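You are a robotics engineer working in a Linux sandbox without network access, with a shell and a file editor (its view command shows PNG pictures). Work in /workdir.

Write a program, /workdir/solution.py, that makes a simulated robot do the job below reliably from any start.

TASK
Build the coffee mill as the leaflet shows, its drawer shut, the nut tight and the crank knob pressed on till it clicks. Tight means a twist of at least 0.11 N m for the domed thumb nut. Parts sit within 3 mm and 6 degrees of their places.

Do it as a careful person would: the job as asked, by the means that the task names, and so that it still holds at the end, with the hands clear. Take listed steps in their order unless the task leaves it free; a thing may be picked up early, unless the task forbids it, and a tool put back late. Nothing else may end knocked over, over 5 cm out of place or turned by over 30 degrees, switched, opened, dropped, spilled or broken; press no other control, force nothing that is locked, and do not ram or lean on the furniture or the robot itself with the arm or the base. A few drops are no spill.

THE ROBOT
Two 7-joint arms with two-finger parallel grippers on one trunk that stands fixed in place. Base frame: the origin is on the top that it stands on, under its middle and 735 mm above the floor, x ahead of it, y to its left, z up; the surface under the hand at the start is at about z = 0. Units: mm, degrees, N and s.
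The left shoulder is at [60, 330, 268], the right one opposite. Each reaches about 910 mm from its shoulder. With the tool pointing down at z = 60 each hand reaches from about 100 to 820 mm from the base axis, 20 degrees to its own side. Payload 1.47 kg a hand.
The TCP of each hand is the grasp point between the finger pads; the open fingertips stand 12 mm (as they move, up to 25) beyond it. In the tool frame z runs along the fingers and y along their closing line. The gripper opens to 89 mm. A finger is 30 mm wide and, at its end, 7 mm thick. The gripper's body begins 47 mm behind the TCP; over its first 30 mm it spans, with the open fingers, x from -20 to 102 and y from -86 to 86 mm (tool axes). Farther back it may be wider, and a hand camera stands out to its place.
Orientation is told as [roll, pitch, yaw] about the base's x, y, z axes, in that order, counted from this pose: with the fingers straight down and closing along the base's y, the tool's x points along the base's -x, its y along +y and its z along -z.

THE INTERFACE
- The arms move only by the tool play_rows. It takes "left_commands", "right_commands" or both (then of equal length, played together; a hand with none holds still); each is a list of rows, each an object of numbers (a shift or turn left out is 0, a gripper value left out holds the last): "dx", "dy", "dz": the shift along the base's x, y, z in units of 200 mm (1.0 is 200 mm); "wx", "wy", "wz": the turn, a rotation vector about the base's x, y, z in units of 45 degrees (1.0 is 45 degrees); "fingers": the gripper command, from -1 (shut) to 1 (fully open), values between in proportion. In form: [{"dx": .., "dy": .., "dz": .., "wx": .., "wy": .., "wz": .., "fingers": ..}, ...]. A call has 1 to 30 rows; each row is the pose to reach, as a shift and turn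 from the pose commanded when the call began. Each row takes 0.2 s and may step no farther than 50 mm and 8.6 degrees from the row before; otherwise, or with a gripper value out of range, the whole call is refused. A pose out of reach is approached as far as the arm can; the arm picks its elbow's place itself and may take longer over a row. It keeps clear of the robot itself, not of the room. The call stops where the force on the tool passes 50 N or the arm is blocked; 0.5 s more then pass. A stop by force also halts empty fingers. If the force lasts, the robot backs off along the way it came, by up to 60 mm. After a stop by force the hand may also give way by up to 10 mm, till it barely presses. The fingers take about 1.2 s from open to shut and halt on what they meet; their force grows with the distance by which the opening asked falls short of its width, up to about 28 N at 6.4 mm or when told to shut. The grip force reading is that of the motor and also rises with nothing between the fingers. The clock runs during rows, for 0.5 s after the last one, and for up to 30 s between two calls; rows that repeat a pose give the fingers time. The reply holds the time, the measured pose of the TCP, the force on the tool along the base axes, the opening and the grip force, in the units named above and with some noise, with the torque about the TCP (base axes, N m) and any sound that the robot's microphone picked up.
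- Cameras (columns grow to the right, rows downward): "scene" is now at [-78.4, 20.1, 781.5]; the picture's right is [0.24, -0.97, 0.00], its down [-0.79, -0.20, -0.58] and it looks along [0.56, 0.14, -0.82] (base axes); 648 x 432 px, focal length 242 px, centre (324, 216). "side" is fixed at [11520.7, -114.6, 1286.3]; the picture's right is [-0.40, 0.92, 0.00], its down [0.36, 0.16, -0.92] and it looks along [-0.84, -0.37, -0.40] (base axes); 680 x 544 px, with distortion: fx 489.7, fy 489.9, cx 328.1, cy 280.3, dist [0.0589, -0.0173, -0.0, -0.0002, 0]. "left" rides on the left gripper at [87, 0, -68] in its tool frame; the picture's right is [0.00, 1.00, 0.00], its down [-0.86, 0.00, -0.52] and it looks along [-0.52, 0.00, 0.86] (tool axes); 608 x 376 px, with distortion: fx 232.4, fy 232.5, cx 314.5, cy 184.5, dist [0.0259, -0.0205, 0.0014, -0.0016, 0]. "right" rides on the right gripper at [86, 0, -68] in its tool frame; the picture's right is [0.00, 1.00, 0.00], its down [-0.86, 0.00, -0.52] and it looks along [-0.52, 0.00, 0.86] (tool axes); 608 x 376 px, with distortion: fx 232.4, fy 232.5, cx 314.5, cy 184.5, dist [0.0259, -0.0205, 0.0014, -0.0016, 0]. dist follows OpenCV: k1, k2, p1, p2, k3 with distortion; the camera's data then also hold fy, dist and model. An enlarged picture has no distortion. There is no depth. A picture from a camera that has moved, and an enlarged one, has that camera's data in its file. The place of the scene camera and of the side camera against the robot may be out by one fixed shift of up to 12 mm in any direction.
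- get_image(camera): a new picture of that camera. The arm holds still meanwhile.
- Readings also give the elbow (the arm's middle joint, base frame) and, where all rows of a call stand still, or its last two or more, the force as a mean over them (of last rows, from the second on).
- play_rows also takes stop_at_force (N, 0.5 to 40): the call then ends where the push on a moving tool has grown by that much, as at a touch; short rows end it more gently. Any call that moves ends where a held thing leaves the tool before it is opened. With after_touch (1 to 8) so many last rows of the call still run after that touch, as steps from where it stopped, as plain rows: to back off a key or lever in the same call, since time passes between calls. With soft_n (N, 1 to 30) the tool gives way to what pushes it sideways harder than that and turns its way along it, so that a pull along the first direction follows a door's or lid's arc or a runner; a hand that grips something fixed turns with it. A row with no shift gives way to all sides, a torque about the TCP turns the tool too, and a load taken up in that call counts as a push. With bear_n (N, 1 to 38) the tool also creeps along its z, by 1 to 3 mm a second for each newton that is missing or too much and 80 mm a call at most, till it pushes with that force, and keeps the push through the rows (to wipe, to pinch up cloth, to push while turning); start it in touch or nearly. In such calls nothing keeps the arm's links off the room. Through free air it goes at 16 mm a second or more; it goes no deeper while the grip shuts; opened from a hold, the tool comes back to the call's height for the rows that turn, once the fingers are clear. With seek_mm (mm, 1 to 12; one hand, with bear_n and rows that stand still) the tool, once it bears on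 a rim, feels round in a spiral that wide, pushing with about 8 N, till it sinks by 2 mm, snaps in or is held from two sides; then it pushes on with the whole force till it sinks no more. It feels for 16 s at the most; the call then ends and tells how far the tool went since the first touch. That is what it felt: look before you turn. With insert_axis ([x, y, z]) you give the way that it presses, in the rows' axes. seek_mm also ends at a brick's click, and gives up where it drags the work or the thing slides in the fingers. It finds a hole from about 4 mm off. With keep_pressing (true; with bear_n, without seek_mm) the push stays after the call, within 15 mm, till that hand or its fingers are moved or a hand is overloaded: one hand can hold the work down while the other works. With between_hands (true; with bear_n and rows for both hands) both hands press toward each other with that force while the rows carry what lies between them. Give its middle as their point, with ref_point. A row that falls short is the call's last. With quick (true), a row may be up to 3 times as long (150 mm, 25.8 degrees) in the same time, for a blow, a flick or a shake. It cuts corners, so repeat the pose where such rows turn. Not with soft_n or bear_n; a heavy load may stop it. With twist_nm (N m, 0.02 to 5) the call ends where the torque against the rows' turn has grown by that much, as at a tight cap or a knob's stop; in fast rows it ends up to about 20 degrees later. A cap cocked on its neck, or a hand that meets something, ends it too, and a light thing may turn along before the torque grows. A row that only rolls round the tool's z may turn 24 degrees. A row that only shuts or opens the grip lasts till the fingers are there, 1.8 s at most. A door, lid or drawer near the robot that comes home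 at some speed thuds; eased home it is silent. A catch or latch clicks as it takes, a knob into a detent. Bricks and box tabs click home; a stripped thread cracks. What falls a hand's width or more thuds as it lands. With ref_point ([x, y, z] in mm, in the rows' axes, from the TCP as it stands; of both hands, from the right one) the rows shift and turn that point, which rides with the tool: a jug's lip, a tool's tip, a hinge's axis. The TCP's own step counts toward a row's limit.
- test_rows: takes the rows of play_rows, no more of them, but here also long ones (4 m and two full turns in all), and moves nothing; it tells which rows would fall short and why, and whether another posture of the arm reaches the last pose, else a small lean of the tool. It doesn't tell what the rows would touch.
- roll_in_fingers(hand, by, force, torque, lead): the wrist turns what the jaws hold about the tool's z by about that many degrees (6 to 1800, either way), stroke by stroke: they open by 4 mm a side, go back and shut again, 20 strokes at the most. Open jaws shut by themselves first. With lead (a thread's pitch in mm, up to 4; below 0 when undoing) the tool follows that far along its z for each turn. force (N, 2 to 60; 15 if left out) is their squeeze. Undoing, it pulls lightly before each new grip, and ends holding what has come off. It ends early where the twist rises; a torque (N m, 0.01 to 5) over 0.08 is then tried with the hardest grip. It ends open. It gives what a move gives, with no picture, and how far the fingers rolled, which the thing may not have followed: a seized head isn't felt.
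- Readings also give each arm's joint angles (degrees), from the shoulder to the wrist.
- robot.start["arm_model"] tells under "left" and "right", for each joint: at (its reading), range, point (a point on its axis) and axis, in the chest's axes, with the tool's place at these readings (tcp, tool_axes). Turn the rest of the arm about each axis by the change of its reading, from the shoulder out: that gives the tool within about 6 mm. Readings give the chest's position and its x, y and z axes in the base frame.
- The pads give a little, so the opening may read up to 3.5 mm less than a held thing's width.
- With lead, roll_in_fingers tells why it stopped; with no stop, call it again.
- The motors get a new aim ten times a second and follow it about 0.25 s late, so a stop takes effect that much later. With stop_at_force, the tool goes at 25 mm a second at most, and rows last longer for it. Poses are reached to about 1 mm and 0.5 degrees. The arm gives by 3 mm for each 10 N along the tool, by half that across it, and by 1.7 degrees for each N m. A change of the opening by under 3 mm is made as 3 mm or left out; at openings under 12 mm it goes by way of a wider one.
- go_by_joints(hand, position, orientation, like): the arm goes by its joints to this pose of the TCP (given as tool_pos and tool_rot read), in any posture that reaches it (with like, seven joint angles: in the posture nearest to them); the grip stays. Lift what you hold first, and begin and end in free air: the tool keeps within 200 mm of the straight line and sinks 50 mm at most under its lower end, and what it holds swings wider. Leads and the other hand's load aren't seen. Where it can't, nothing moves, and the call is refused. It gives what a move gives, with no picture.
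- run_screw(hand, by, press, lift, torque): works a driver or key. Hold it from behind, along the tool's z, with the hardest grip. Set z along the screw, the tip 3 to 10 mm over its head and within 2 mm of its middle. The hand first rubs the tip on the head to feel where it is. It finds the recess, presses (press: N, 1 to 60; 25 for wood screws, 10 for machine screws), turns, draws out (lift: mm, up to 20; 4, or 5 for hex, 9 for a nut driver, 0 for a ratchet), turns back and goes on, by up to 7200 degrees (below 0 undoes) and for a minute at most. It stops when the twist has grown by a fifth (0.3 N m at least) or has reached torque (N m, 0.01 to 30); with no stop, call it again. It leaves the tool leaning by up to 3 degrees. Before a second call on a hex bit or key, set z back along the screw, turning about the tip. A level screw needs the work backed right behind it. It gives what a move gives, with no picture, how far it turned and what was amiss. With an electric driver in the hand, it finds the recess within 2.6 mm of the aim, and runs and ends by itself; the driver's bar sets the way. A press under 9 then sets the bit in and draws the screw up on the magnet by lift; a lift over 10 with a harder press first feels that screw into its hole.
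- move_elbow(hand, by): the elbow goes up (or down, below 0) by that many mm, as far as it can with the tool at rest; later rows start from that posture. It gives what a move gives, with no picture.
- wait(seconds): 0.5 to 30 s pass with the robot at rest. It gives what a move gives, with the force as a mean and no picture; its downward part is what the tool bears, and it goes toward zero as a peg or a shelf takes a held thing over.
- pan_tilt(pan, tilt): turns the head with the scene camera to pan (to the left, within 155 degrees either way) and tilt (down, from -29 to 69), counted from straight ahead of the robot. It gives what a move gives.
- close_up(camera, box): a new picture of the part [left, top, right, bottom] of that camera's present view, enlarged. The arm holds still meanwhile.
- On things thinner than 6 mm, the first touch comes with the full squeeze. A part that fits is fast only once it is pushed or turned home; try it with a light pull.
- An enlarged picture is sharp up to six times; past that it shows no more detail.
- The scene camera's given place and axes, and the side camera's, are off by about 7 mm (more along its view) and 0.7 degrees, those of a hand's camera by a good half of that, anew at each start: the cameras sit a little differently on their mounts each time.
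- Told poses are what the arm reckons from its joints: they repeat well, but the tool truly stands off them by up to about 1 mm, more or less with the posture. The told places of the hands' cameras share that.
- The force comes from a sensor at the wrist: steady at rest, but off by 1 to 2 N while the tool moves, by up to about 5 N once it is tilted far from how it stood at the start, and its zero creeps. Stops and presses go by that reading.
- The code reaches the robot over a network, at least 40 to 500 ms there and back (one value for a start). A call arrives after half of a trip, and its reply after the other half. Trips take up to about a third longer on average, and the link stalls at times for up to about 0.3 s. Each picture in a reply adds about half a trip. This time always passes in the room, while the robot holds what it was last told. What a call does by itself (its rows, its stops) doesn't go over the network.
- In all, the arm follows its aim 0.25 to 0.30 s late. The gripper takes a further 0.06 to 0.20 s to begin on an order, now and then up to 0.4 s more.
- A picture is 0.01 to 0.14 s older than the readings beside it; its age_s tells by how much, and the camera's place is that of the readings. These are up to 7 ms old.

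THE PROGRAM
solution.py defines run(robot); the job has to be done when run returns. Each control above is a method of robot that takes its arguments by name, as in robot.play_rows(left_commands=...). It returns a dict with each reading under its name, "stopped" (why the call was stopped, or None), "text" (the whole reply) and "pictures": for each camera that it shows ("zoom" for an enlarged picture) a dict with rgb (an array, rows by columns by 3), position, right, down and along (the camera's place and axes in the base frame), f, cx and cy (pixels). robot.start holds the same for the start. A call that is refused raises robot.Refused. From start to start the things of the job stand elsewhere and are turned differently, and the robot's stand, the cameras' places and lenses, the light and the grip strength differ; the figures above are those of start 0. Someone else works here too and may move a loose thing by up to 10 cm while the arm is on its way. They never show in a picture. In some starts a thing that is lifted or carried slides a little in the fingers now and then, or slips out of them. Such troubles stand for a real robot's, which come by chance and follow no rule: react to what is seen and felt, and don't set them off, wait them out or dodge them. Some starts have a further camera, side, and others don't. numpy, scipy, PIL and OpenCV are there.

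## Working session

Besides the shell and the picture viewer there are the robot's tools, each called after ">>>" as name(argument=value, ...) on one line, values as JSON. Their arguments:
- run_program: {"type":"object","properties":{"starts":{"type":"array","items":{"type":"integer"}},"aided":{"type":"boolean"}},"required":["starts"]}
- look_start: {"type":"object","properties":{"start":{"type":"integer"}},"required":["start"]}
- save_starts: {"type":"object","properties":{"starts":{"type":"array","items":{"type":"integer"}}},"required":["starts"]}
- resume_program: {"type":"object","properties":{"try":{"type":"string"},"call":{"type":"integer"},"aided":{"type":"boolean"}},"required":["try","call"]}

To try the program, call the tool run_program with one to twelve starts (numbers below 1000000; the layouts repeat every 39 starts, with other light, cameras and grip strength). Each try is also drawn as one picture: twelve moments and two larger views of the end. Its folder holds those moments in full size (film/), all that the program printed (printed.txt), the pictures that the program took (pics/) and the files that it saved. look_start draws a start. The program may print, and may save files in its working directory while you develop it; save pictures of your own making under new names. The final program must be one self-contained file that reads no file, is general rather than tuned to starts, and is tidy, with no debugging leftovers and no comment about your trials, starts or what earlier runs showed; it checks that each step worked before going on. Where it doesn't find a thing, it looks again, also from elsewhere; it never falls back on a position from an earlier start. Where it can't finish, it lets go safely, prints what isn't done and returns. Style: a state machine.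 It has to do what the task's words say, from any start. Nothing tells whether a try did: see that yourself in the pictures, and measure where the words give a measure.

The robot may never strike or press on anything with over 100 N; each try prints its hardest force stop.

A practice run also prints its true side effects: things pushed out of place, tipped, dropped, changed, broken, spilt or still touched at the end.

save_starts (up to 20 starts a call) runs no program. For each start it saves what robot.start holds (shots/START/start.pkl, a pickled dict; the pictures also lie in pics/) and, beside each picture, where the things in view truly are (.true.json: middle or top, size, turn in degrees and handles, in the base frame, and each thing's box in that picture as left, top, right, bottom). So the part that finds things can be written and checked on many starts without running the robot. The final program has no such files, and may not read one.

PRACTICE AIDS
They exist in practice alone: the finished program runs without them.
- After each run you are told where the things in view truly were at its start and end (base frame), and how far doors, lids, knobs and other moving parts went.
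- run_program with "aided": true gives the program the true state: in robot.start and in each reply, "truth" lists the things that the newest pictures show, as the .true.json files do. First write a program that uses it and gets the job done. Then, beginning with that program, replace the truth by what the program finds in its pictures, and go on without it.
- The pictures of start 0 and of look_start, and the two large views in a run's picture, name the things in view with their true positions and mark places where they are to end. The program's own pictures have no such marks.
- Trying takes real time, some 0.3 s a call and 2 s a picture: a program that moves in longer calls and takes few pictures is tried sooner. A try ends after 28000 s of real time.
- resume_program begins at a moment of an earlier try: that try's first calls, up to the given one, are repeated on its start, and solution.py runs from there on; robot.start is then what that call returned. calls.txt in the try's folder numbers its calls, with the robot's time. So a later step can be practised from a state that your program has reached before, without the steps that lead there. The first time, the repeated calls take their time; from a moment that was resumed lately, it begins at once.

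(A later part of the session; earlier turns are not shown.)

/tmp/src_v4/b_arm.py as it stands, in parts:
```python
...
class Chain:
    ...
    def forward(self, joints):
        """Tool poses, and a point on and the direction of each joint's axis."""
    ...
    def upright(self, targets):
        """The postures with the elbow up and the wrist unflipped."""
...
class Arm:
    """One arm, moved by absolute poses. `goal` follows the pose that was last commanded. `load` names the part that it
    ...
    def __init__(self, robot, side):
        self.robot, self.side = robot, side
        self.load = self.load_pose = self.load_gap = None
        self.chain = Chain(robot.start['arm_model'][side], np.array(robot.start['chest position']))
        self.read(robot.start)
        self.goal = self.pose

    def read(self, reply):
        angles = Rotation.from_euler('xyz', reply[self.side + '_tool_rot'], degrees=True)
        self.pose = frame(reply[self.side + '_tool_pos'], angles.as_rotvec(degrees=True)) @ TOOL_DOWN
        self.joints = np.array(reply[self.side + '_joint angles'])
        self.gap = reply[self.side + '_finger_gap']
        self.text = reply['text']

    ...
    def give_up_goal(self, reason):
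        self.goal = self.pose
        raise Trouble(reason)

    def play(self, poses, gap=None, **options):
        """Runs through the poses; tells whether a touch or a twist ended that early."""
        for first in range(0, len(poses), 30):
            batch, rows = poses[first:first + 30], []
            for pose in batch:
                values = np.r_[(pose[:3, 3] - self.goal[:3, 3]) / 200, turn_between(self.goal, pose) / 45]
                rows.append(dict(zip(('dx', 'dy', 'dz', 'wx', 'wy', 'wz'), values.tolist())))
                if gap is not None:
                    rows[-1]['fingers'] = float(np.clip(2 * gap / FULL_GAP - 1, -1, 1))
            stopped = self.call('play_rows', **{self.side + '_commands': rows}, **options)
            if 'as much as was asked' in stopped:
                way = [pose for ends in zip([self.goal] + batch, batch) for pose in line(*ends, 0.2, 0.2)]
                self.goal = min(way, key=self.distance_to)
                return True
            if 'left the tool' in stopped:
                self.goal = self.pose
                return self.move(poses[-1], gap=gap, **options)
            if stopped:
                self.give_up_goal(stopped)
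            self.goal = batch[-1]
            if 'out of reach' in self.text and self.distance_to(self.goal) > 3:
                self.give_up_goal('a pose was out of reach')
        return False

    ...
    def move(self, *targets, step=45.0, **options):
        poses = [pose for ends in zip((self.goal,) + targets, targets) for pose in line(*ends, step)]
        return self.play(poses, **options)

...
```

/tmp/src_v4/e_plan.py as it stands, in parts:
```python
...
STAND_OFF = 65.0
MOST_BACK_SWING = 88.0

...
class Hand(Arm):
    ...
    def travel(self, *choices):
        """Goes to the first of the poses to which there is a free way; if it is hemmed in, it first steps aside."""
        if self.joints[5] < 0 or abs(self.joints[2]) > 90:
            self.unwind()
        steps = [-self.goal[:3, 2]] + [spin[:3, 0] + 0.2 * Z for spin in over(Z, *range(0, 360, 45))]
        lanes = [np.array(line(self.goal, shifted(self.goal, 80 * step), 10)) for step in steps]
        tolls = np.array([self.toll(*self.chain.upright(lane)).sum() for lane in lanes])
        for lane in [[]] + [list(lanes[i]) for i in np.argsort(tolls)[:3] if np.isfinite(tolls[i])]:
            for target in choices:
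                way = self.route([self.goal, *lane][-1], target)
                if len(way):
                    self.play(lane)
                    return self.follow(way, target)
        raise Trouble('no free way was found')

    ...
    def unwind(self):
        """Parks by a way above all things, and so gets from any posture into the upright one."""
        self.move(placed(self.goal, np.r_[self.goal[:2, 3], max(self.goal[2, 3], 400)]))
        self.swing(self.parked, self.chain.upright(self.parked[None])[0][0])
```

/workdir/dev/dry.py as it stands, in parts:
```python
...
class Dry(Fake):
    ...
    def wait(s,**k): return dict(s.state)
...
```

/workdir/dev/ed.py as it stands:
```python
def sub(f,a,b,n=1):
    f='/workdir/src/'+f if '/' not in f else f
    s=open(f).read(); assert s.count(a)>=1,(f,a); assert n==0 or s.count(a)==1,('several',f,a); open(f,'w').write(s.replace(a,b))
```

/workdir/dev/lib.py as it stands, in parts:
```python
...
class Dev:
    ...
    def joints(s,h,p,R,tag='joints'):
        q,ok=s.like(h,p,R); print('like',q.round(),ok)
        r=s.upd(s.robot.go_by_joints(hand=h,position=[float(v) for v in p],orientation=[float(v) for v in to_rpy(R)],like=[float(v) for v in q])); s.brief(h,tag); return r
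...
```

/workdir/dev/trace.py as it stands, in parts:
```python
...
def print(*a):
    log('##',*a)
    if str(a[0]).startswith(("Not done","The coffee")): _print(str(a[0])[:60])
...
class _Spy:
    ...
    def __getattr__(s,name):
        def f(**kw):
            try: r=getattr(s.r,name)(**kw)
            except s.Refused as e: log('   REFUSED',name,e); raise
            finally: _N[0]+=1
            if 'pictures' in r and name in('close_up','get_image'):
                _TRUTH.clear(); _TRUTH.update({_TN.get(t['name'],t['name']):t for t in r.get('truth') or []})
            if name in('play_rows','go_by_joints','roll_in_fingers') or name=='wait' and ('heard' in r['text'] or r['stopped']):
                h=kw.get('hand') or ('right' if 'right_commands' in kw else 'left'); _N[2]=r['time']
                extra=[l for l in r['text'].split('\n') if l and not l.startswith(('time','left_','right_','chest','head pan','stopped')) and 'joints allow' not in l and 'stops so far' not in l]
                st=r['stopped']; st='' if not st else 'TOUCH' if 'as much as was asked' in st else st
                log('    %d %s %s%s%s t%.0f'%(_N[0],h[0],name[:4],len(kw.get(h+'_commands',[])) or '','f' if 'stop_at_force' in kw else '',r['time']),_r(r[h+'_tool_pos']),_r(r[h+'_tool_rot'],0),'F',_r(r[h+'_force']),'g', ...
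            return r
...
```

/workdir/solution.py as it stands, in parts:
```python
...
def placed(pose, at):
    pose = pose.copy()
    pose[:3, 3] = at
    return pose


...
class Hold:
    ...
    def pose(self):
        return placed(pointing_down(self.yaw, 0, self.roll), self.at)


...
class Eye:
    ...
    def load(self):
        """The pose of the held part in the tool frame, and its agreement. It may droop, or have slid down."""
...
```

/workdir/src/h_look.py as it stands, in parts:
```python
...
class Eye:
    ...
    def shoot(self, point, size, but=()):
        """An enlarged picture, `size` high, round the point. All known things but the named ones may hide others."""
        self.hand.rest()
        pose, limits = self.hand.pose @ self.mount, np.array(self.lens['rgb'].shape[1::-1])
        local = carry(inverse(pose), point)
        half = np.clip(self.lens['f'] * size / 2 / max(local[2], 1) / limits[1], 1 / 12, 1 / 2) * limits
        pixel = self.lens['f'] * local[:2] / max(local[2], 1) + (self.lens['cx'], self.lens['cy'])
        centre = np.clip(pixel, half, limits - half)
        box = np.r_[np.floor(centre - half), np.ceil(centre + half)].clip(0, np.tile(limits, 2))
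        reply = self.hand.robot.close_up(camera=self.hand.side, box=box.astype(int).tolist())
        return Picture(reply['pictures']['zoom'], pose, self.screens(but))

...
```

>>> run_program(starts=[781,784,787,790,793,796,799,802,805,808,811,814])

```text
start 781: the program ran to its end; ended at 1029 s after 492 calls; force stops 0; side effects: none; picture: runs/059_start781/film.png
truly, at the start (base frame, mm): grounds drawer middle [562.0, 282.0, 34.0], turned 107.0 degrees; mill spindle middle [715.0, 108.0, 73.0], turned -180.0 degrees; cone burr middle [857.0, 109.0, 22.0], turned 45.0 degrees; ring burr middle [755.0, 168.0, 24.0], turned -135.0 degrees; bean hopper middle [405.0, 125.0, 31.0], turned 20.0 degrees; copper hopper lid middle [241.0, 97.0, 21.0], turned 117.0 degrees; setting ring middle [244.0, 348.0, 13.0], turned 177.0 degrees; mill crank middle [376.0, 245.0, 26.0], turned 158.0 degrees; domed thumb nut middle [340.0, 361.0, 19.0], turned -2.0 degrees; wooden crank knob middle [274.0, 224.0, 21.0], turned -128.0 degrees
truly, at the end (base frame, mm): grounds drawer middle [556.0, 170.0, 44.0], turned 179.0 degrees; mill spindle middle [556.0, 152.0, 134.0], turned 172.0 degrees; cone burr middle [557.0, 152.0, 103.0], turned -19.0 degrees; ring burr middle [556.0, 152.0, 102.0], turned -62.0 degrees; bean hopper middle [556.0, 150.0, 129.0], turned -3.0 degrees; copper hopper lid middle [556.0, 151.0, 157.0], turned 154.0 degrees; setting ring middle [556.0, 151.0, 173.0], turned -11.0 degrees; mill crank middle [517.0, 152.0, 191.0], turned 179.0 degrees; domed thumb nut middle [555.0, 151.0, 196.0], turned 76.0 degrees; wooden crank knob middle [477.0, 152.0, 203.0], turned -24.0 degrees
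Done: put in the drawer
Done: shut the drawer
Done: set in the spindle
PICK: the fingers closed to 0.0 mm on the cone
Done: put on the cone burr
Done: put on the ring burr
Done: put on the hopper
Done: put on the lid
Done: put on the setting ring
Done: put on the crank
Done: put on the nut
Done: tighten the nut
Done: put on the knob
Done: click the knob home
Done: see that the drawer is still shut
Done: turn the crank as the leaflet shows
The coffee mill is built.

start 784: the program ran to its end; ended at 967 s after 395 calls; force stops 0; side effects: none; picture: runs/059_start784/film.png
truly, at the start (base frame, mm): grounds drawer middle [669.0, 300.0, 34.0], turned 107.0 degrees; mill spindle middle [715.0, 108.0, 73.0], turned 180.0 degrees; cone burr middle [882.0, 94.0, 22.0], turned 59.0 degrees; ring burr middle [806.0, 343.0, 24.0], turned 176.0 degrees; bean hopper middle [385.0, 108.0, 31.0], turned 180.0 degrees; copper hopper lid middle [249.0, 49.0, 21.0], turned -24.0 degrees; setting ring middle [236.0, 366.0, 13.0], turned -27.0 degrees; mill crank middle [418.0, 229.0, 22.0], turned -13.0 degrees; domed thumb nut middle [424.0, 362.0, 19.0], turned -39.0 degrees; wooden crank knob middle [374.0, 368.0, 21.0], turned -77.0 degrees; coffee mill leaflet middle [555.0, -63.0, 142.0], turned 180.0 degrees; inlaid mill case middle [555.0, 152.0, 58.0], turned 180.0 degrees; coffee mill board middle [555.0, 108.0, 14.0], turned 180.0 degrees
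truly, at the end (base frame, mm): grounds drawer middle [554.0, 171.0, 44.0], turned -180.0 degrees; mill spindle middle [555.0, 154.0, 133.0], turned 173.0 degrees; cone burr middle [556.0, 153.0, 103.0], turned 27.0 degrees; ring burr middle [556.0, 152.0, 102.0], turned -136.0 degrees; bean hopper middle [556.0, 153.0, 129.0], turned 156.0 degrees; copper hopper lid middle [556.0, 153.0, 157.0], turned 21.0 degrees; setting ring middle [556.0, 153.0, 173.0], turned 7.0 degrees; mill crank middle [517.0, 153.0, 191.0], turned -179.0 degrees; domed thumb nut middle [555.0, 154.0, 196.0], turned 110.0 degrees; wooden crank knob middle [477.0, 153.0, 204.0], turned 154.0 degrees
Done: put in the drawer
Done: shut the drawer
Done: set in the spindle
Done: put on the cone burr
Done: put on the ring burr
Done: put on the hopper
Done: put on the lid
Done: put on the setting ring
Done: put on the crank
Done: put on the nut
Done: tighten the nut
Done: put on the knob
Done: click the knob home
Done: see that the drawer is still shut
Done: turn the crank as the leaflet shows
The coffee mill is built.

start 787: the program ran to its end; ended at 974 s after 395 calls; force stops 0; side effects: none; picture: runs/059_start787/film.png
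truly, at the start (base frame, mm): grounds drawer middle [253.0, -213.0, 34.0], turned 39.0 degrees; mill spindle middle [385.0, -108.0, 73.0], turned 0.0 degrees; cone burr middle [424.0, -106.0, 22.0], turned 2.0 degrees; ring burr middle [465.0, -369.0, 24.0], turned 109.0 degrees; bean hopper middle [693.0, -125.0, 31.0], turned -65.0 degrees; copper hopper lid middle [881.0, -93.0, 21.0], turned 92.0 degrees; setting ring middle [705.0, -253.0, 13.0], turned 151.0 degrees; mill crank middle [642.0, -344.0, 22.0], turned -138.0 degrees; domed thumb nut middle [873.0, -292.0, 19.0], turned 100.0 degrees; wooden crank knob middle [739.0, -341.0, 21.0], turned -12.0 degrees; coffee mill leaflet middle [545.0, 63.0, 142.0], turned 0.0 degrees; inlaid mill case middle [545.0, -152.0, 58.0], turned 0.0 degrees; coffee mill board middle [545.0, -108.0, 14.0], turned 0.0 degrees
truly, at the end (base frame, mm): grounds drawer middle [545.0, -171.0, 44.0], turned 0.0 degrees; mill spindle middle [545.0, -153.0, 134.0], turned 172.0 degrees; cone burr middle [545.0, -153.0, 103.0], turned 125.0 degrees; ring burr middle [546.0, -152.0, 102.0], turned 139.0 degrees; bean hopper middle [545.0, -152.0, 129.0], turned -59.0 degrees; copper hopper lid middle [545.0, -152.0, 157.0], turned 109.0 degrees; setting ring middle [545.0, -152.0, 173.0], turned 174.0 degrees; mill crank middle [584.0, -153.0, 191.0], turned 0.0 degrees; domed thumb nut middle [545.0, -153.0, 196.0], turned -131.0 degrees; wooden crank knob middle [623.0, -152.0, 204.0], turned -125.0 degrees
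Done: put in the drawer
Done: shut the drawer
Done: set in the spindle
Done: put on the cone burr
Done: put on the ring burr
Done: put on the hopper
Done: put on the lid
Done: put on the setting ring
Done: put on the crank
Done: put on the nut
Done: tighten the nut
Done: put on the knob
Done: click the knob home
Done: see that the drawer is still shut
Done: turn the crank as the leaflet shows
The coffee mill is built.

start 790: the program ran to its end; ended at 1166 s after 524 calls; force stops 0; side effects: none; picture: runs/059_start790/film.png
truly, at the start (base frame, mm): grounds drawer middle [446.0, -324.0, 34.0], turned 63.0 degrees; mill spindle middle [385.0, -108.0, 73.0], turned 0.0 degrees; cone burr middle [222.0, -57.0, 22.0], turned -118.0 degrees; ring burr middle [318.0, -215.0, 24.0], turned 136.0 degrees; bean hopper middle [707.0, -127.0, 31.0], turned 159.0 degrees; copper hopper lid middle [855.0, -103.0, 21.0], turned -167.0 degrees; setting ring middle [602.0, -267.0, 13.0], turned 144.0 degrees; mill crank middle [731.0, -250.0, 26.0], turned 167.0 degrees; domed thumb nut middle [620.0, -353.0, 19.0], turned 89.0 degrees; wooden crank knob middle [868.0, -305.0, 21.0], turned -79.0 degrees; coffee mill leaflet middle [545.0, 63.0, 142.0], turned 0.0 degrees; inlaid mill case middle [545.0, -152.0, 58.0], turned 0.0 degrees; coffee mill board middle [545.0, -108.0, 14.0], turned 0.0 degrees
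truly, at the end (base frame, mm): grounds drawer middle [546.0, -171.0, 44.0], turned 0.0 degrees; mill spindle middle [545.0, -153.0, 134.0], turned 172.0 degrees; cone burr middle [545.0, -154.0, 103.0], turned 2.0 degrees; ring burr middle [545.0, -153.0, 102.0], turned 163.0 degrees; bean hopper middle [544.0, -153.0, 129.0], turned 167.0 degrees; copper hopper lid middle [544.0, -153.0, 157.0], turned 141.0 degrees; setting ring middle [544.0, -153.0, 173.0], turned 105.0 degrees; mill crank middle [584.0, -153.0, 191.0], turned 0.0 degrees; domed thumb nut middle [545.0, -153.0, 196.0], turned -73.0 degrees; wooden crank knob middle [623.0, -153.0, 203.0], turned -138.0 degrees
Done: put in the drawer
Done: shut the drawer
Done: set in the spindle
Done: put on the cone burr
Done: put on the ring burr
Done: put on the hopper
Done: put on the lid
Done: put on the setting ring
Done: put on the crank
Done: put on the nut
Done: tighten the nut
ALIGN: go_by_joints was refused: it found no way there; nothing moved
ALIGN: go_by_joints was refused: it found no way there; nothing moved
ALIGN: go_by_joints was refused: it found no way there; nothing moved
RECOVER: go_by_joints was refused: it found no way there; nothing moved
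RECOVER: go_by_joints was refused: it found no way there; nothing moved
Done: put on the knob
Done: click the knob home
Done: see that the drawer is still shut
Done: turn the crank as the leaflet shows
The coffee mill is built.

start 793: the program ran to its end; ended at 1199 s after 532 calls; force stops 0; side effects: none; picture: runs/059_start793/film.png
truly, at the start (base frame, mm): grounds drawer middle [476.0, -322.0, 34.0], turned 86.0 degrees; mill spindle middle [385.0, -108.0, 73.0], turned 0.0 degrees; cone burr middle [275.0, -130.0, 22.0], turned -112.0 degrees; ring burr middle [303.0, -284.0, 24.0], turned 102.0 degrees; bean hopper middle [698.0, -118.0, 31.0], turned 38.0 degrees; copper hopper lid middle [860.0, -79.0, 21.0], turned 115.0 degrees; setting ring middle [871.0, -186.0, 13.0], turned -172.0 degrees; mill crank middle [605.0, -277.0, 22.0], turned -127.0 degrees; domed thumb nut middle [773.0, -318.0, 19.0], turned 117.0 degrees; wooden crank knob middle [595.0, -373.0, 21.0], turned -10.0 degrees; inlaid mill case middle [545.0, -152.0, 58.0], turned 0.0 degrees; coffee mill leaflet middle [545.0, 63.0, 142.0], turned 0.0 degrees; coffee mill board middle [545.0, -108.0, 14.0], turned 0.0 degrees
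truly, at the end (base frame, mm): grounds drawer middle [546.0, -171.0, 44.0], turned 0.0 degrees; mill spindle middle [544.0, -153.0, 133.0], turned 173.0 degrees; cone burr middle [544.0, -153.0, 103.0], turned 10.0 degrees; ring burr middle [544.0, -154.0, 102.0], turned -24.0 degrees; bean hopper middle [544.0, -154.0, 129.0], turned 44.0 degrees; copper hopper lid middle [544.0, -154.0, 157.0], turned 39.0 degrees; setting ring middle [544.0, -153.0, 173.0], turned -126.0 degrees; mill crank middle [583.0, -153.0, 191.0], turned 0.0 degrees; domed thumb nut middle [544.0, -153.0, 196.0], turned -46.0 degrees; wooden crank knob middle [622.0, -153.0, 204.0], turned -125.0 degrees
PICK: the drawer is not as it was seen
Done: put in the drawer
Done: shut the drawer
Done: set in the spindle
Done: put on the cone burr
Done: put on the ring burr
Done: put on the hopper
Done: put on the lid
Done: put on the setting ring
Done: put on the crank
Done: put on the nut
Done: tighten the nut
Done: put on the knob
Done: click the knob home
Done: see that the drawer is still shut
Done: turn the crank as the leaflet shows
The coffee mill is built.

start 796: the program ran to its end; ended at 1113 s after 435 calls; force stops 0; side effects: none; picture: runs/059_start796/film.png
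truly, at the start (base frame, mm): grounds drawer middle [395.0, -316.0, 34.0], turned -111.0 degrees; mill spindle middle [385.0, -108.0, 73.0], turned 0.0 degrees; cone burr middle [241.0, -61.0, 22.0], turned 74.0 degrees; ring burr middle [189.0, -258.0, 24.0], turned 139.0 degrees; bean hopper middle [715.0, -108.0, 31.0], turned 0.0 degrees; copper hopper lid middle [835.0, -81.0, 21.0], turned -99.0 degrees; setting ring middle [810.0, -375.0, 13.0], turned -11.0 degrees; mill crank middle [560.0, -319.0, 22.0], turned 154.0 degrees; domed thumb nut middle [671.0, -321.0, 19.0], turned 72.0 degrees; wooden crank knob middle [736.0, -352.0, 21.0], turned 81.0 degrees; coffee mill leaflet middle [545.0, 63.0, 142.0], turned 0.0 degrees; inlaid mill case middle [545.0, -152.0, 58.0], turned 0.0 degrees; coffee mill board middle [545.0, -108.0, 14.0], turned 0.0 degrees
truly, at the end (base frame, mm): grounds drawer middle [546.0, -171.0, 44.0], turned 0.0 degrees; mill spindle middle [545.0, -154.0, 133.0], turned 173.0 degrees; cone burr middle [545.0, -154.0, 103.0], turned -75.0 degrees; ring burr middle [545.0, -153.0, 102.0], turned -175.0 degrees; bean hopper middle [545.0, -154.0, 129.0], turned 15.0 degrees; copper hopper lid middle [544.0, -154.0, 157.0], turned -76.0 degrees; setting ring middle [544.0, -154.0, 173.0], turned 8.0 degrees; mill crank middle [583.0, -153.0, 191.0], turned 1.0 degrees; domed thumb nut middle [545.0, -154.0, 196.0], turned -177.0 degrees; wooden crank knob middle [623.0, -153.0, 204.0], turned -108.0 degrees
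Done: put in the drawer
Done: shut the drawer
Done: set in the spindle
Done: put on the cone burr
Done: put on the ring burr
Done: put on the hopper
Done: put on the lid
Done: put on the setting ring
Done: put on the crank
Done: put on the nut
Done: tighten the nut
Done: put on the knob
Done: click the knob home
Done: see that the drawer is still shut
Done: turn the crank as the leaflet shows
The coffee mill is built.

start 799: the program ran to its end; ended at 1164 s after 552 calls; force stops 0; side effects: none; picture: runs/059_start799/film.png
truly, at the start (base frame, mm): grounds drawer middle [677.0, 296.0, 34.0], turned -149.0 degrees; mill spindle middle [715.0, 108.0, 73.0], turned 180.0 degrees; cone burr middle [798.0, 66.0, 22.0], turned 104.0 degrees; ring burr middle [892.0, 284.0, 24.0], turned 101.0 degrees; bean hopper middle [367.0, 108.0, 31.0], turned -89.0 degrees; copper hopper lid middle [235.0, 125.0, 21.0], turned -178.0 degrees; setting ring middle [446.0, 342.0, 13.0], turned -76.0 degrees; mill crank middle [316.0, 219.0, 26.0], turned 155.0 degrees; domed thumb nut middle [562.0, 350.0, 19.0], turned 31.0 degrees; wooden crank knob middle [223.0, 329.0, 21.0], turned -1.0 degrees; coffee mill leaflet middle [555.0, -63.0, 142.0], turned 180.0 degrees; inlaid mill case middle [555.0, 152.0, 58.0], turned 180.0 degrees; coffee mill board middle [555.0, 108.0, 14.0], turned 180.0 degrees
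truly, at the end (base frame, mm): grounds drawer middle [554.0, 171.0, 44.0], turned -180.0 degrees; ring burr middle [555.0, 153.0, 102.0], turned 135.0 degrees; bean hopper middle [554.0, 152.0, 129.0], turned -43.0 degrees; copper hopper lid middle [555.0, 152.0, 157.0], turned -141.0 degrees; setting ring middle [555.0, 152.0, 173.0], turned -80.0 degrees; mill crank middle [516.0, 152.0, 191.0], turned -180.0 degrees; domed thumb nut middle [554.0, 152.0, 196.0], turned 19.0 degrees; wooden crank knob middle [476.0, 152.0, 203.0], turned -95.0 degrees
Done: put in the drawer
Done: shut the drawer
Done: set in the spindle
Done: put on the cone burr
Done: put on the ring burr
Done: put on the hopper
Done: put on the lid
Done: put on the setting ring
PICK: the crank is not as it was seen
Done: put on the crank
Done: put on the nut
Done: tighten the nut
Done: put on the knob
Done: click the knob home
Done: see that the drawer is still shut
Done: turn the crank as the leaflet shows
The coffee mill is built.

start 802: the program ran to its end; ended at 1578 s after 828 calls; force stops 0; side effects: none; picture: runs/059_start802/film.png
truly, at the start (base frame, mm): grounds drawer middle [706.0, 344.0, 34.0], turned 144.0 degrees; mill spindle middle [715.0, 108.0, 73.0], turned -180.0 degrees; cone burr middle [809.0, 63.0, 22.0], turned 146.0 degrees; ring burr middle [723.0, 162.0, 24.0], turned 124.0 degrees; bean hopper middle [416.0, 111.0, 31.0], turned -132.0 degrees; copper hopper lid middle [265.0, 40.0, 21.0], turned -63.0 degrees; setting ring middle [215.0, 295.0, 13.0], turned -3.0 degrees; mill crank middle [232.0, 311.0, 22.0], turned -44.0 degrees; domed thumb nut middle [455.0, 337.0, 19.0], turned 65.0 degrees; wooden crank knob middle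 [577.0, 310.0, 21.0], turned 28.0 degrees; inlaid mill case middle [555.0, 152.0, 58.0], turned -180.0 degrees
truly, at the end (base frame, mm): grounds drawer middle [556.0, 169.0, 44.0], turned 180.0 degrees; mill spindle middle [555.0, 151.0, 134.0], turned 172.0 degrees; cone burr middle [556.0, 152.0, 103.0], turned 81.0 degrees; ring burr middle [556.0, 151.0, 102.0], turned -147.0 degrees; bean hopper middle [555.0, 150.0, 129.0], turned -151.0 degrees; copper hopper lid middle [555.0, 151.0, 157.0], turned -17.0 degrees; setting ring middle [555.0, 151.0, 173.0], turned 67.0 degrees; mill crank middle [515.0, 151.0, 190.0], turned 180.0 degrees; domed thumb nut middle [554.0, 151.0, 196.0], turned -143.0 degrees; wooden crank knob middle [476.0, 151.0, 203.0], turned 88.0 degrees
INSERT: the drawer caught 93 mm before its place
Done: put in the drawer
Done: shut the drawer
Done: set in the spindle
Done: put on the cone burr
ALIGN: the ring burr slipped out of the fingers
Done: put on the ring burr
Done: put on the hopper
Done: put on the lid
Done: put on the setting ring
Done: put on the crank
PICK: the fingers closed to 0.0 mm on the nut
Done: put on the nut
Done: tighten the nut
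Done: put on the knob
Done: click the knob home
Done: see that the drawer is still shut
Done: turn the crank as the leaflet shows
The coffee mill is built.

start 805: the program ran to its end; ended at 1463 s after 633 calls; force stops 0; side effects: none; picture: runs/059_start805/film.png
truly, at the start (base frame, mm): grounds drawer middle [751.0, 195.0, 34.0], turned -88.0 degrees; mill spindle middle [715.0, 108.0, 73.0], turned -180.0 degrees; cone burr middle [846.0, 64.0, 22.0], turned 88.0 degrees; ring burr middle [610.0, 254.0, 24.0], turned 7.0 degrees; bean hopper middle [385.0, 108.0, 31.0], turned -180.0 degrees; copper hopper lid middle [235.0, 76.0, 21.0], turned -94.0 degrees; setting ring middle [454.0, 204.0, 13.0], turned 61.0 degrees; mill crank middle [220.0, 266.0, 22.0], turned -102.0 degrees; domed thumb nut middle [438.0, 354.0, 19.0], turned -126.0 degrees; wooden crank knob middle [390.0, 266.0, 21.0], turned -98.0 degrees; coffee mill leaflet middle [555.0, -62.0, 142.0], turned -180.0 degrees; inlaid mill case middle [555.0, 152.0, 58.0], turned -180.0 degrees; coffee mill board middle [555.0, 108.0, 14.0], turned -180.0 degrees
truly, at the end (base frame, mm): grounds drawer middle [554.0, 171.0, 44.0], turned -180.0 degrees; mill spindle middle [555.0, 154.0, 134.0], turned 173.0 degrees; ring burr middle [556.0, 153.0, 102.0], turned -64.0 degrees; bean hopper middle [555.0, 154.0, 129.0], turned 142.0 degrees; copper hopper lid middle [555.0, 155.0, 157.0], turned -56.0 degrees; setting ring middle [554.0, 155.0, 173.0], turned -20.0 degrees; mill crank middle [515.0, 154.0, 190.0], turned -179.0 degrees; domed thumb nut middle [554.0, 154.0, 196.0], turned -48.0 degrees; wooden crank knob middle [476.0, 154.0, 203.0],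 turned 134.0 degrees
Done: put in the drawer
Done: shut the drawer
Done: set in the spindle
Done: put on the cone burr
Done: put on the ring burr
PICK: the fingers closed to 0.0 mm on the hopper
Done: put on the hopper
Done: put on the lid
Done: put on the setting ring
ALIGN: the crank slipped out of the fingers
INSERT: the crank caught 14 mm before its place
Done: put on the crank
Done: put on the nut
Done: tighten the nut
Done: put on the knob
Done: click the knob home
Done: see that the drawer is still shut
Done: turn the crank as the leaflet shows
The coffee mill is built.

start 808: the program ran to its end; ended at 1008 s after 425 calls; force stops 0; side effects: none; picture: runs/059_start808/film.png
truly, at the start (base frame, mm): grounds drawer middle [430.0, -315.0, 34.0], turned -108.0 degrees; mill spindle middle [385.0, -108.0, 73.0], turned 0.0 degrees; cone burr middle [208.0, -82.0, 22.0], turned -88.0 degrees; ring burr middle [261.0, -177.0, 24.0], turned 0.0 degrees; bean hopper middle [715.0, -108.0, 31.0], turned 0.0 degrees; copper hopper lid middle [840.0, -125.0, 21.0], turned 121.0 degrees; setting ring middle [741.0, -305.0, 13.0], turned -37.0 degrees; mill crank middle [615.0, -359.0, 22.0], turned 26.0 degrees; domed thumb nut middle [609.0, -254.0, 19.0], turned 17.0 degrees; wooden crank knob middle [647.0, -261.0, 21.0], turned 87.0 degrees; coffee mill leaflet middle [545.0, 63.0, 142.0], turned 0.0 degrees; inlaid mill case middle [545.0, -152.0, 58.0], turned 0.0 degrees; coffee mill board middle [545.0, -108.0, 14.0], turned 0.0 degrees
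truly, at the end (base frame, mm): grounds drawer middle [546.0, -171.0, 44.0], turned 0.0 degrees; mill spindle middle [545.0, -153.0, 133.0], turned 175.0 degrees; ring burr middle [545.0, -154.0, 102.0], turned -159.0 degrees; bean hopper middle [544.0, -153.0, 129.0], turned -8.0 degrees; copper hopper lid middle [544.0, -153.0, 157.0], turned 54.0 degrees; setting ring middle [544.0, -153.0, 173.0], turned -23.0 degrees; mill crank middle [583.0, -152.0, 191.0], turned 2.0 degrees; domed thumb nut middle [545.0, -153.0, 196.0], turned 43.0 degrees; wooden crank knob middle [623.0, -151.0, 204.0], turned -88.0 degrees
Done: put in the drawer
Done: shut the drawer
Done: set in the spindle
Done: put on the cone burr
Done: put on the ring burr
Done: put on the hopper
Done: put on the lid
Done: put on the setting ring
Done: put on the crank
Done: put on the nut
Done: tighten the nut
Done: put on the knob
Done: click the knob home
Done: see that the drawer is still shut
Done: turn the crank as the leaflet shows
The coffee mill is built.

start 811: the program ran to its end; ended at 1100 s after 487 calls; force stops 0; side effects: none; picture: runs/059_start811/film.png
truly, at the start (base frame, mm): grounds drawer middle [274.0, -237.0, 34.0], turned -46.0 degrees; mill spindle middle [385.0, -108.0, 73.0], turned 0.0 degrees; cone burr middle [251.0, -117.0, 22.0], turned 85.0 degrees; ring burr middle [526.0, -303.0, 24.0], turned -125.0 degrees; bean hopper middle [715.0, -108.0, 31.0], turned 0.0 degrees; copper hopper lid middle [839.0, -116.0, 21.0], turned 101.0 degrees; setting ring middle [394.0, -274.0, 13.0], turned 71.0 degrees; mill crank middle [636.0, -198.0, 22.0], turned 93.0 degrees; domed thumb nut middle [775.0, -324.0, 19.0], turned -152.0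 degrees; wooden crank knob middle [657.0, -295.0, 21.0], turned 47.0 degrees; coffee mill leaflet middle [545.0, 63.0, 142.0], turned 0.0 degrees; inlaid mill case middle [545.0, -152.0, 58.0], turned 0.0 degrees
truly, at the end (base frame, mm): grounds drawer middle [546.0, -171.0, 44.0], turned 0.0 degrees; mill spindle middle [545.0, -153.0, 134.0], turned 172.0 degrees; cone burr middle [544.0, -153.0, 103.0], turned 33.0 degrees; ring burr middle [544.0, -153.0, 102.0], turned 145.0 degrees; bean hopper middle [543.0, -153.0, 129.0], turned 13.0 degrees; copper hopper lid middle [545.0, -153.0, 157.0], turned 171.0 degrees; setting ring middle [545.0, -153.0, 173.0], turned 134.0 degrees; mill crank middle [583.0, -153.0, 191.0], turned 0.0 degrees; domed thumb nut middle [545.0, -153.0, 196.0], turned -21.0 degrees; wooden crank knob middle [623.0, -153.0, 204.0], turned -88.0 degrees
Done: put in the drawer
Done: shut the drawer
Done: set in the spindle
Done: put on the cone burr
Done: put on the ring burr
Done: put on the hopper
Done: put on the lid
Done: put on the setting ring
Done: put on the crank
Done: put on the nut
Done: tighten the nut
Done: put on the knob
Done: click the knob home
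Done: see that the drawer is still shut
Done: turn the crank as the leaflet shows
The coffee mill is built.

start 814: the program ran to its end; ended at 1150 s after 440 calls; force stops 0; side effects: none; picture: runs/059_start814/film.png
truly, at the start (base frame, mm): grounds drawer middle [351.0, -320.0, 34.0], turned -85.0 degrees; mill spindle middle [385.0, -108.0, 73.0], turned 0.0 degrees; cone burr middle [274.0, -55.0, 22.0], turned -14.0 degrees; ring burr middle [357.0, -203.0, 24.0], turned -110.0 degrees; bean hopper middle [715.0, -108.0, 31.0], turned 0.0 degrees; copper hopper lid middle [879.0, -100.0, 21.0], turned 108.0 degrees; setting ring middle [778.0, -284.0, 13.0], turned 30.0 degrees; mill crank middle [923.0, -248.0, 22.0], turned 159.0 degrees; domed thumb nut middle [649.0, -325.0, 19.0], turned -6.0 degrees; wooden crank knob middle [711.0, -364.0, 21.0], turned 6.0 degrees; inlaid mill case middle [545.0, -152.0, 58.0], turned 0.0 degrees; coffee mill leaflet middle [545.0, 63.0, 142.0], turned 0.0 degrees; coffee mill board middle [545.0, -108.0, 14.0], turned 0.0 degrees
truly, at the end (base frame, mm): grounds drawer middle [544.0, -171.0, 44.0], turned 0.0 degrees; mill spindle middle [545.0, -153.0, 134.0], turned 173.0 degrees; cone burr middle [545.0, -153.0, 103.0], turned 108.0 degrees; ring burr middle [544.0, -153.0, 102.0], turned -96.0 degrees; bean hopper middle [544.0, -152.0, 129.0], turned 5.0 degrees; copper hopper lid middle [545.0, -153.0, 157.0], turned 23.0 degrees; setting ring middle [545.0, -153.0, 173.0], turned 112.0 degrees; mill crank middle [584.0, -153.0, 191.0], turned 0.0 degrees; domed thumb nut middle [546.0, -153.0, 196.0], turned 167.0 degrees; wooden crank knob middle [624.0, -153.0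, 203.0], turned -119.0 degrees
Done: put in the drawer
Done: shut the drawer
Done: set in the spindle
Done: put on the cone burr
Done: put on the ring burr
PICK: the fingers closed to 0.0 mm on the hopper
Done: put on the hopper
Done: put on the lid
Done: put on the setting ring
Done: put on the crank
Done: put on the nut
Done: tighten the nut
Done: put on the knob
Done: click the knob home
Done: see that the drawer is still shut
Done: turn the crank as the leaflet shows
The coffee mill is built.
```

```bash
cd /workdir; grep -n "roll_in" runs/059_start790/calls.txt; awk '$1>=330 && $1<=480' runs/059_start790/calls.txt | cut -c1-60 | sed 's/play_rows/p/; s/go_by_joints/GO/; s/close_up/c/; s/wait/w/; s/ s / /' | tr '\n' ';'
```

```text
376:376 802.6 s roll_in_fingers
377:377 862.9 s roll_in_fingers
378:378 898.0 s roll_in_fingers
330 657.7 GO;331 658.9 w;332 659.0 c;333 661.2 w;334 661.4 c;335 671.3 p;336 673.1 GO;337 674.3 w;338 674.5 c;339 676.1 p;340 679.7 p;341 681.4 p;342 682.9 p;343 684.6 p;344 687.0 GO;345 688.4 GO;346 689.5 w;347 689.7 c;348 692.9 w;349 693.1 c;350 696.1 GO;351 697.5 p;352 699.2 p;353 701.4 p;354 702.7 p;355 704.8 p;356 707.4 GO;357 708.5 w;358 708.7 c;359 711.6 GO;360 712.8 w;361 712.9 c;362 714.8 w;363 715.0 c;364 719.3 GO;365 720.9 p;366 723.8 GO;367 725.2 GO;368 726.1 p;369 727.1 p;370 730.6 p;371 732.1 p;372 733.6 p;373 735.4 GO;374 736.3 p;375 739.9 p;376 802.6 roll_in_fingers;377 862.9 roll_in_fingers;378 898.0 roll_in_fingers;379 899.1 p;380 900.6 p;381 902.4 GO;382 903.7 p;383 905.0 p;384 907.6 GO;385 909.8 GO;386 911.5 GO;387 914.1 GO;388 915.3 w;389 915.5 c;390 920.3 p;391 922.9 GO;392 924.1 w;393 924.3 c;394 926.0 p;395 929.4 p;396 931.1 p;397 932.6 p;398 934.3 p;399 942.8 p;400 943.7 p;401 944.9 w;402 945.1 c;403 948.5 w;404 948.7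 c;405 951.0 p;406 952.4 p;407 953.8 p;408 954.9 p;409 956.1 p;410 957.2 p;411 961.2 GO;412 964.1 GO;413 965.4 GO;414 972.9 p;415 976.1 p;416 977.4 p;417 978.8 p;418 981.4 GO;419 982.6 w;420 982.8 c;421 990.5 w;422 990.7 c;423 992.6 w;424 992.8 c;425 995.1 w;426 995.3 c;427 997.2 w;428 997.4 c;429 1002.0 GO;430 1003.2 w;431 1003.4 c;432 1008.1 w;433 1008.3 c;434 1010.2 w;435 1010.4 c;436 1012.3 w;437 1012.5 c;438 1018.7 p;439 1022.4 GO;440 1023.5 w;441 1023.7 c;442 1025.5 p;443 1029.0 p;444 1030.7 p;445 1032.2 p;446 1034.0 p;447 1036.3 GO;448 1038.7 GO;449 1040.1 GO;450 1041.3 w;451 1041.5 c;452 1044.9 w;453 1045.1 c;454 1047.3 p;455 1048.6 p;456 1050.3 p;457 1053.5 p;458 1055.2 p;459 1056.5 p;460 1058.4 GO;461 1061.4 GO;462 1062.6 w;463 1062.8 c;464 1065.7 GO;465 1066.9 w;466 1067.1 c;467 1069.2 w;468 1069.4 c;469 1072.0 p;470 1075.7 GO;471 1077.3 GO;472 1078.7 GO;473 1079.6 p;474 1083.1 p;475 1084.6 p;476 1090.4 p;477 1091.9 p;478 1093.2 p;479 1096.5 GO;480 1098.4 GO;
```

```bash
cd /workdir && (cat src/a_base.py src/b_arm.py; cat <<'E'

def run(robot):
    import pickle
    np.set_printoptions(suppress=True,precision=0,linewidth=200)
    r=robot.wait(seconds=0.5)
    print({k:v for k,v in r.items() if k.startswith('right')})
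    class R: pass
    R.start={**pickle.load(open('/workdir/runs/057_start654/start.pkl','rb')),**r}
    a=Arm(R,'right'); print(a.chain.upright(a.pose[None]))
E
) > solution.py
```

```text
(no output)
```

>>> resume_program(try="059_start790", call=404)

```text
start 790: the program ran to its end; ended at 948 s after 1 calls; force stops 0; side effects: mill knob is still touched; picture: runs/060_start790/film.png
truly, at the start (base frame, mm): grounds drawer middle [446.0, -324.0, 34.0], turned 63.0 degrees; mill spindle middle [385.0, -108.0, 73.0], turned 0.0 degrees; cone burr middle [222.0, -57.0, 22.0], turned -118.0 degrees; ring burr middle [318.0, -215.0, 24.0], turned 136.0 degrees; bean hopper middle [707.0, -127.0, 31.0], turned 159.0 degrees; copper hopper lid middle [855.0, -103.0, 21.0], turned -167.0 degrees; setting ring middle [602.0, -267.0, 13.0], turned 144.0 degrees; mill crank middle [731.0, -250.0, 26.0], turned 167.0 degrees; domed thumb nut middle [620.0, -353.0, 19.0], turned 89.0 degrees; wooden crank knob middle [868.0, -305.0, 21.0], turned -79.0 degrees; coffee mill leaflet middle [545.0, 63.0, 142.0], turned 0.0 degrees; inlaid mill case middle [545.0, -152.0, 58.0], turned 0.0 degrees; coffee mill board middle [545.0, -108.0, 14.0], turned 0.0 degrees
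truly, at the end (base frame, mm): grounds drawer middle [546.0, -171.0, 44.0], turned 0.0 degrees; mill spindle middle [544.0, -153.0, 134.0], turned -11.0 degrees; cone burr middle [545.0, -153.0, 103.0], turned 173.0 degrees; ring burr middle [546.0, -153.0, 102.0], turned 164.0 degrees; bean hopper middle [545.0, -153.0, 129.0], turned 167.0 degrees; copper hopper lid middle [545.0, -154.0, 157.0], turned 140.0 degrees; setting ring middle [544.0, -154.0, 173.0], turned 104.0 degrees; mill crank middle [505.0, -151.0, 191.0], turned 177.0 degrees; domed thumb nut middle [544.0, -153.0, 196.0], turned 105.0 degrees; wooden crank knob middle [475.0, -112.0, 267.0], turned 131.0 degrees; inlaid mill case middle [545.0, -152.0, 58.0], turned 0.0 degrees; coffee mill leaflet middle [545.0, 63.0, 142.0], turned 0.0 degrees; coffee mill board middle [545.0, -108.0, 14.0], turned 0.0 degrees
{'right_tool_pos': [465.7, -126.4, 278.3], 'right_tool_rot': [-0.1, 49.9, -122.0], 'right_force': [0.3, -0.4, -0.9], 'right_mean force': [0.24, -0.27, -0.85], 'right_moment': [0.12, -0.01, 0.05], 'right_finger_gap': 26.4, 'right_grasp_force': 27.7, 'right_joint angles': [-100.7, 48.1, 117.5, 151.9, -28.9, 15.8, -21.4], 'right_elbow': [67.9, -537.1, 482.0]}
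(array([[ 19., -25.,   0., 147.,  65.,  32., -89.]]), array([ True]))
```

```bash
cd /workdir && cat > /tmp/e.py <<'E'
exec(open('/workdir/dev/ed.py').read())
sub('b_arm.py', """at `load_pose` in the tool frame and with the opening `load_gap`.\"\"\"""", """at `load_pose` in the tool frame and with the opening `load_gap`. It `is_cramped` once it has fallen short
    of a pose.\"\"\"""")
sub('b_arm.py', "        self.robot, self.side = robot, side\n", "        self.robot, self.side, self.is_cramped = robot, side, False\n")
sub('b_arm.py', """ > 3:
                self.give_up_goal('a pose was out of reach')""", """ > 3:
                self.is_cramped = True
                self.give_up_goal('a pose was out of reach')""")
sub('e_plan.py', "        if self.joints[5] < 0 or abs(self.joints[2]) > 90:\n", "        if self.is_cramped:\n")
sub('e_plan.py', """into the upright one.\"\"\"
""", """into the upright one.\"\"\"
        self.is_cramped = False
""")
E
python3 /tmp/e.py; awk 'length>120' src/*.py; echo 1 > dev/until.txt; dev/build.sh; sed -i 's/^MOST_BACK_SWING = 88.0/MOST_BACK_SWING = 188.0/' solution.py
```

```text
2265 solution.py
```

>>> run_program(starts=[654], aided=true)

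```text
start 654: the program ran to its end; ended at 575 s after 229 calls; force stops 0; side effects: none; picture: runs/061_start654/film.png
truly, at the start (base frame, mm): grounds drawer middle [261.0, -223.0, 34.0], turned 173.0 degrees; mill spindle middle [385.0, -108.0, 73.0], turned 0.0 degrees; cone burr middle [252.0, -118.0, 22.0], turned -120.0 degrees; ring burr middle [257.0, -330.0, 24.0], turned -172.0 degrees; bean hopper middle [703.0, -148.0, 31.0], turned -44.0 degrees; copper hopper lid middle [879.0, -115.0, 21.0], turned -47.0 degrees; setting ring middle [676.0, -278.0, 13.0], turned -179.0 degrees; mill crank middle [624.0, -381.0, 22.0], turned -1.0 degrees; domed thumb nut middle [616.0, -265.0, 19.0], turned 60.0 degrees; wooden crank knob middle [593.0, -315.0, 21.0], turned -9.0 degrees; coffee mill leaflet middle [545.0, 63.0, 142.0], turned 0.0 degrees; inlaid mill case middle [545.0, -152.0, 58.0], turned 0.0 degrees
truly, at the end (base frame, mm): grounds drawer middle [261.0, -223.0, 34.0], turned 173.0 degrees; mill spindle middle [385.0, -108.0, 73.0], turned 0.0 degrees; cone burr middle [252.0, -118.0, 22.0], turned -120.0 degrees; ring burr middle [257.0, -330.0, 24.0], turned -172.0 degrees; bean hopper middle [703.0, -148.0, 31.0], turned -44.0 degrees; copper hopper lid middle [879.0, -115.0, 21.0], turned -47.0 degrees; setting ring middle [676.0, -278.0, 13.0], turned -179.0 degrees; mill crank middle [624.0, -381.0, 22.0], turned -1.0 degrees; domed thumb nut middle [616.0, -265.0, 19.0], turned 60.0 degrees; wooden crank knob middle [593.0, -315.0, 21.0], turned -9.0 degrees; inlaid mill case middle [545.0, -152.0, 58.0], turned 0.0 degrees; coffee mill board middle [545.0, -108.0, 14.0], turned 0.0 degrees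; coffee mill leaflet middle [545.0, 63.0, 142.0], turned 0.0 degrees
Not done: put in the drawer
```

```bash
cd /workdir && grep -n "^LOCATE\| plan \|##\|END\|REFUSED\|out of reach\|go_b" runs/061_start654/log.txt | cut -c1-190 | tail -40
```

```text
113:    130 r play6 t280 [538.9 -306.0 176.0] [-4 4 -136] F [0.4 -0.3 0.0] g 47.3 J [-40 75 98 86 108 -95 -176]  right hand out of reach, approached as far as the arm can: row 1 (row 1: join
120:  plan right knob aside tilt -37>-37 lift 0.0 w 27.0 47.0 [] at [588 -320 45] to [441 -293 45]
123:    140 r play5 t313 [537.2 -305.2 187.0] [-4 4 -137] F [0.3 -0.1 0.0] g 47.3 J [-40 74 99 85 109 -96 -175]  right hand out of reach, approached as far as the arm can: row 1 (row 1: join
124:## PICK: a pose was out of reach
127:    141 r play5 t314 [536.1 -304.3 197.4] [-3 5 -137] F [0.3 0.2 0.1] g 47.3 J [-40 71 98 85 111 -94 -176]  right hand out of reach, approached as far as the arm can: row 1 (row 1: joint
134:  plan right knob aside tilt 2>2 lift 0.0 w 29.869088567618977 49.869088567618974 [] at [593 -311 39] to [446 -286 39]
137:    151 r play5 t343 [534.9 -304.3 206.6] [-3 5 -137] F [0.4 0.0 -0.2] g 50.1 J [-40 70 99 84 112 -95 -175]  right hand out of reach, approached as far as the arm can: row 1 (row 1: join
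138:## PICK: a pose was out of reach
141:    152 r play5 t344 [533.7 -303.2 215.7] [-3 5 -137] F [0.2 0.0 0.1] g 50.1 J [-40 68 98 84 113 -95 -175]  right hand out of reach, approached as far as the arm can: row 1 (row 1: joint
148:  plan right knob aside tilt -8>-8 lift 0.0 w 29.869088567618977 49.869088567618974 [] at [594 -314 39] to [447 -288 39]
151:    162 r play5 t378 [531.4 -302.3 227.0] [-3 5 -138] F [0.5 0.0 0.1] g 50.1 J [-40 67 99 84 114 -96 -175]  right hand out of reach, approached as far as the arm can: row 1 (row 1: joint
152:## PICK: a pose was out of reach
155:    163 r play4 t379 [529.5 -301.1 236.6] [-2 5 -138] F [0.3 0.2 0.2] g 50.1 J [-40 65 98 83 116 -95 -176]  right hand out of reach, approached as far as the arm can: row 1 (row 1: joint
162:  plan right knob aside tilt 7>2 lift 0.0 w 29.869088567618977 49.869088567618974 [] at [594 -317 39] to [440 -286 39]
165:    173 r play4 t411 [528.4 -300.3 245.9] [-2 5 -138] F [0.4 -0.1 0.0] g 50.1 J [-40 64 98 82 117 -96 -175]  right hand out of reach, approached as far as the arm can: row 1 (row 1: join
166:## PICK: a pose was out of reach
169:    174 r play4 t412 [527.2 -299.2 254.4] [-2 5 -139] F [0.4 -0.1 -0.1] g 50.1 J [-40 62 98 82 119 -95 -175]  right hand out of reach, approached as far as the arm can: row 1 (row 1: joi
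176:  plan right knob aside tilt -13>-18 lift 0.0 w 29.869088567618977 49.869088567618974 [] at [589 -310 39] to [446 -285 40]
179:    184 r play4 t441 [525.8 -298.4 259.7] [-2 6 -138] F [0.7 -0.1 0.0] g 50.1 J [-41 62 98 82 119 -95 -175]  right hand out of reach, approached as far as the arm can: row 1 (row 1: join
180:## PICK: a pose was out of reach
183:    185 r play4 t443 [524.8 -298.0 265.1] [-2 6 -139] F [0.4 0.0 0.0] g 50.1 J [-40 61 98 82 119 -95 -175]  right hand out of reach, approached as far as the arm can: row 1 (row 1: joint
190:  plan right knob aside tilt 13>13 lift 0.0 w 27.0 47.0 [] at [597 -303 39] to [454 -290 39]
193:    195 r play3 t475 [523.8 -297.8 270.4] [-2 6 -139] F [0.5 0.2 0.3] g 47.3 J [-40 61 99 81 120 -96 -175]  right hand out of reach, approached as far as the arm can: row 1 (row 1: joint
194:## PICK: a pose was out of reach
197:    196 r play3 t476 [522.6 -297.1 274.8] [-2 6 -139] F [0.5 0.2 0.3] g 47.3 J [-41 59 98 81 121 -95 -175]  right hand out of reach, approached as far as the arm can: row 1 (row 1: joint
204:  plan right knob aside tilt 1>-6 lift 0.0 w 39.302119414863085 59.302119414863085 [] at [587 -309 41] to [454 -286 40]
207:    206 r play3 t507 [521.4 -296.8 279.2] [-2 6 -139] F [0.5 0.2 0.1] g 59.1 J [-41 59 98 81 121 -95 -175]  right hand out of reach, approached as far as the arm can: row 1 (row 1: joint
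208:## PICK: a pose was out of reach
211:    207 r play3 t508 [520.4 -295.9 284.3] [-1 7 -140] F [0.9 0.3 0.1] g 59.1 J [-41 58 98 81 121 -95 -174]  right hand out of reach, approached as far as the arm can: row 1 (row 1: joint
218:  plan right knob aside tilt -36>-38 lift 0.0 w 29.869088567618977 49.869088567618974 [] at [591 -317 39] to [443 -271 39]
221:    217 r play3 t539 [519.4 -294.9 292.0] [-1 7 -140] F [0.6 0.5 0.2] g 50.1 J [-41 57 98 80 123 -95 -176]  right hand out of reach, approached as far as the arm can: row 1 (row 1: joint
222:## PICK: a pose was out of reach
225:    218 r play3 t540 [518.0 -294.2 296.2] [-1 7 -140] F [0.5 0.4 -0.1] g 50.1 J [-41 56 98 80 123 -95 -175]  right hand out of reach, approached as far as the arm can: row 1 (row 1: join
232:  plan right drawer final tilt -20>-20 lift 55 w 59 79 ['knob'] at [262 -210 52] to [544 -237 64]
235:    228 r play3 t574 [517.0 -294.1 299.0] [-1 7 -140] F [0.7 0.2 0.1] g 79.2 J [-41 56 98 80 123 -95 -175]  right hand out of reach, approached as far as the arm can: row 1 (row 1: joint
236:## PICK: a pose was out of reach
238:    229 r play3 t575 [517.0 -293.8 303.1] [-1 7 -140] F [0.8 0.1 0.2] g 79.2 J [-41 55 98 80 123 -95 -175]  right hand out of reach, approached as far as the arm can: row 1 (row 1: joint
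239:## FINISH: a pose was out of reach
240:## Not done: put in the drawer
241:END t575 real 989 cpu 380
```

```bash
cd /workdir && cp /tmp/src_v4/b_arm.py /tmp/src_v4/e_plan.py src/ && cat > /tmp/e.py <<'E'
exec(open('/workdir/dev/ed.py').read())
sub('e_plan.py', "        if self.joints[5] < 0 or abs(self.joints[2]) > 90:\n", "        if self.joints[5] < FLIPPED_WRIST:\n")
sub('e_plan.py', "MOST_BACK_SWING = 88.0\n", "MOST_BACK_SWING = 88.0\nFLIPPED_WRIST = -45.0\n")
sub('e_plan.py', """        self.move(placed(self.goal, np.r_[self.goal[:2, 3], max(self.goal[2, 3], 400)]))
""", """        eased = self.chain.forward(self.joints.clip(*self.chain.limits + [[25], [-25]])[None])[0][0]
        self.move(placed(eased, np.r_[self.goal[:2, 3], max(self.goal[2, 3], 400)]))
""")
E
python3 /tmp/e.py; awk 'length>120' src/*.py; echo 1 > dev/until.txt; dev/build.sh; sed -i 's/^MOST_BACK_SWING = 88.0/MOST_BACK_SWING = 188.0/' solution.py; cat runs/05[78]*/log.txt | grep -o "J \[[^]]*\]" | tr -d '[]' | awk '{print $7}' | sort -n | head -3
```

```text
2264 solution.py
25
25
25
```

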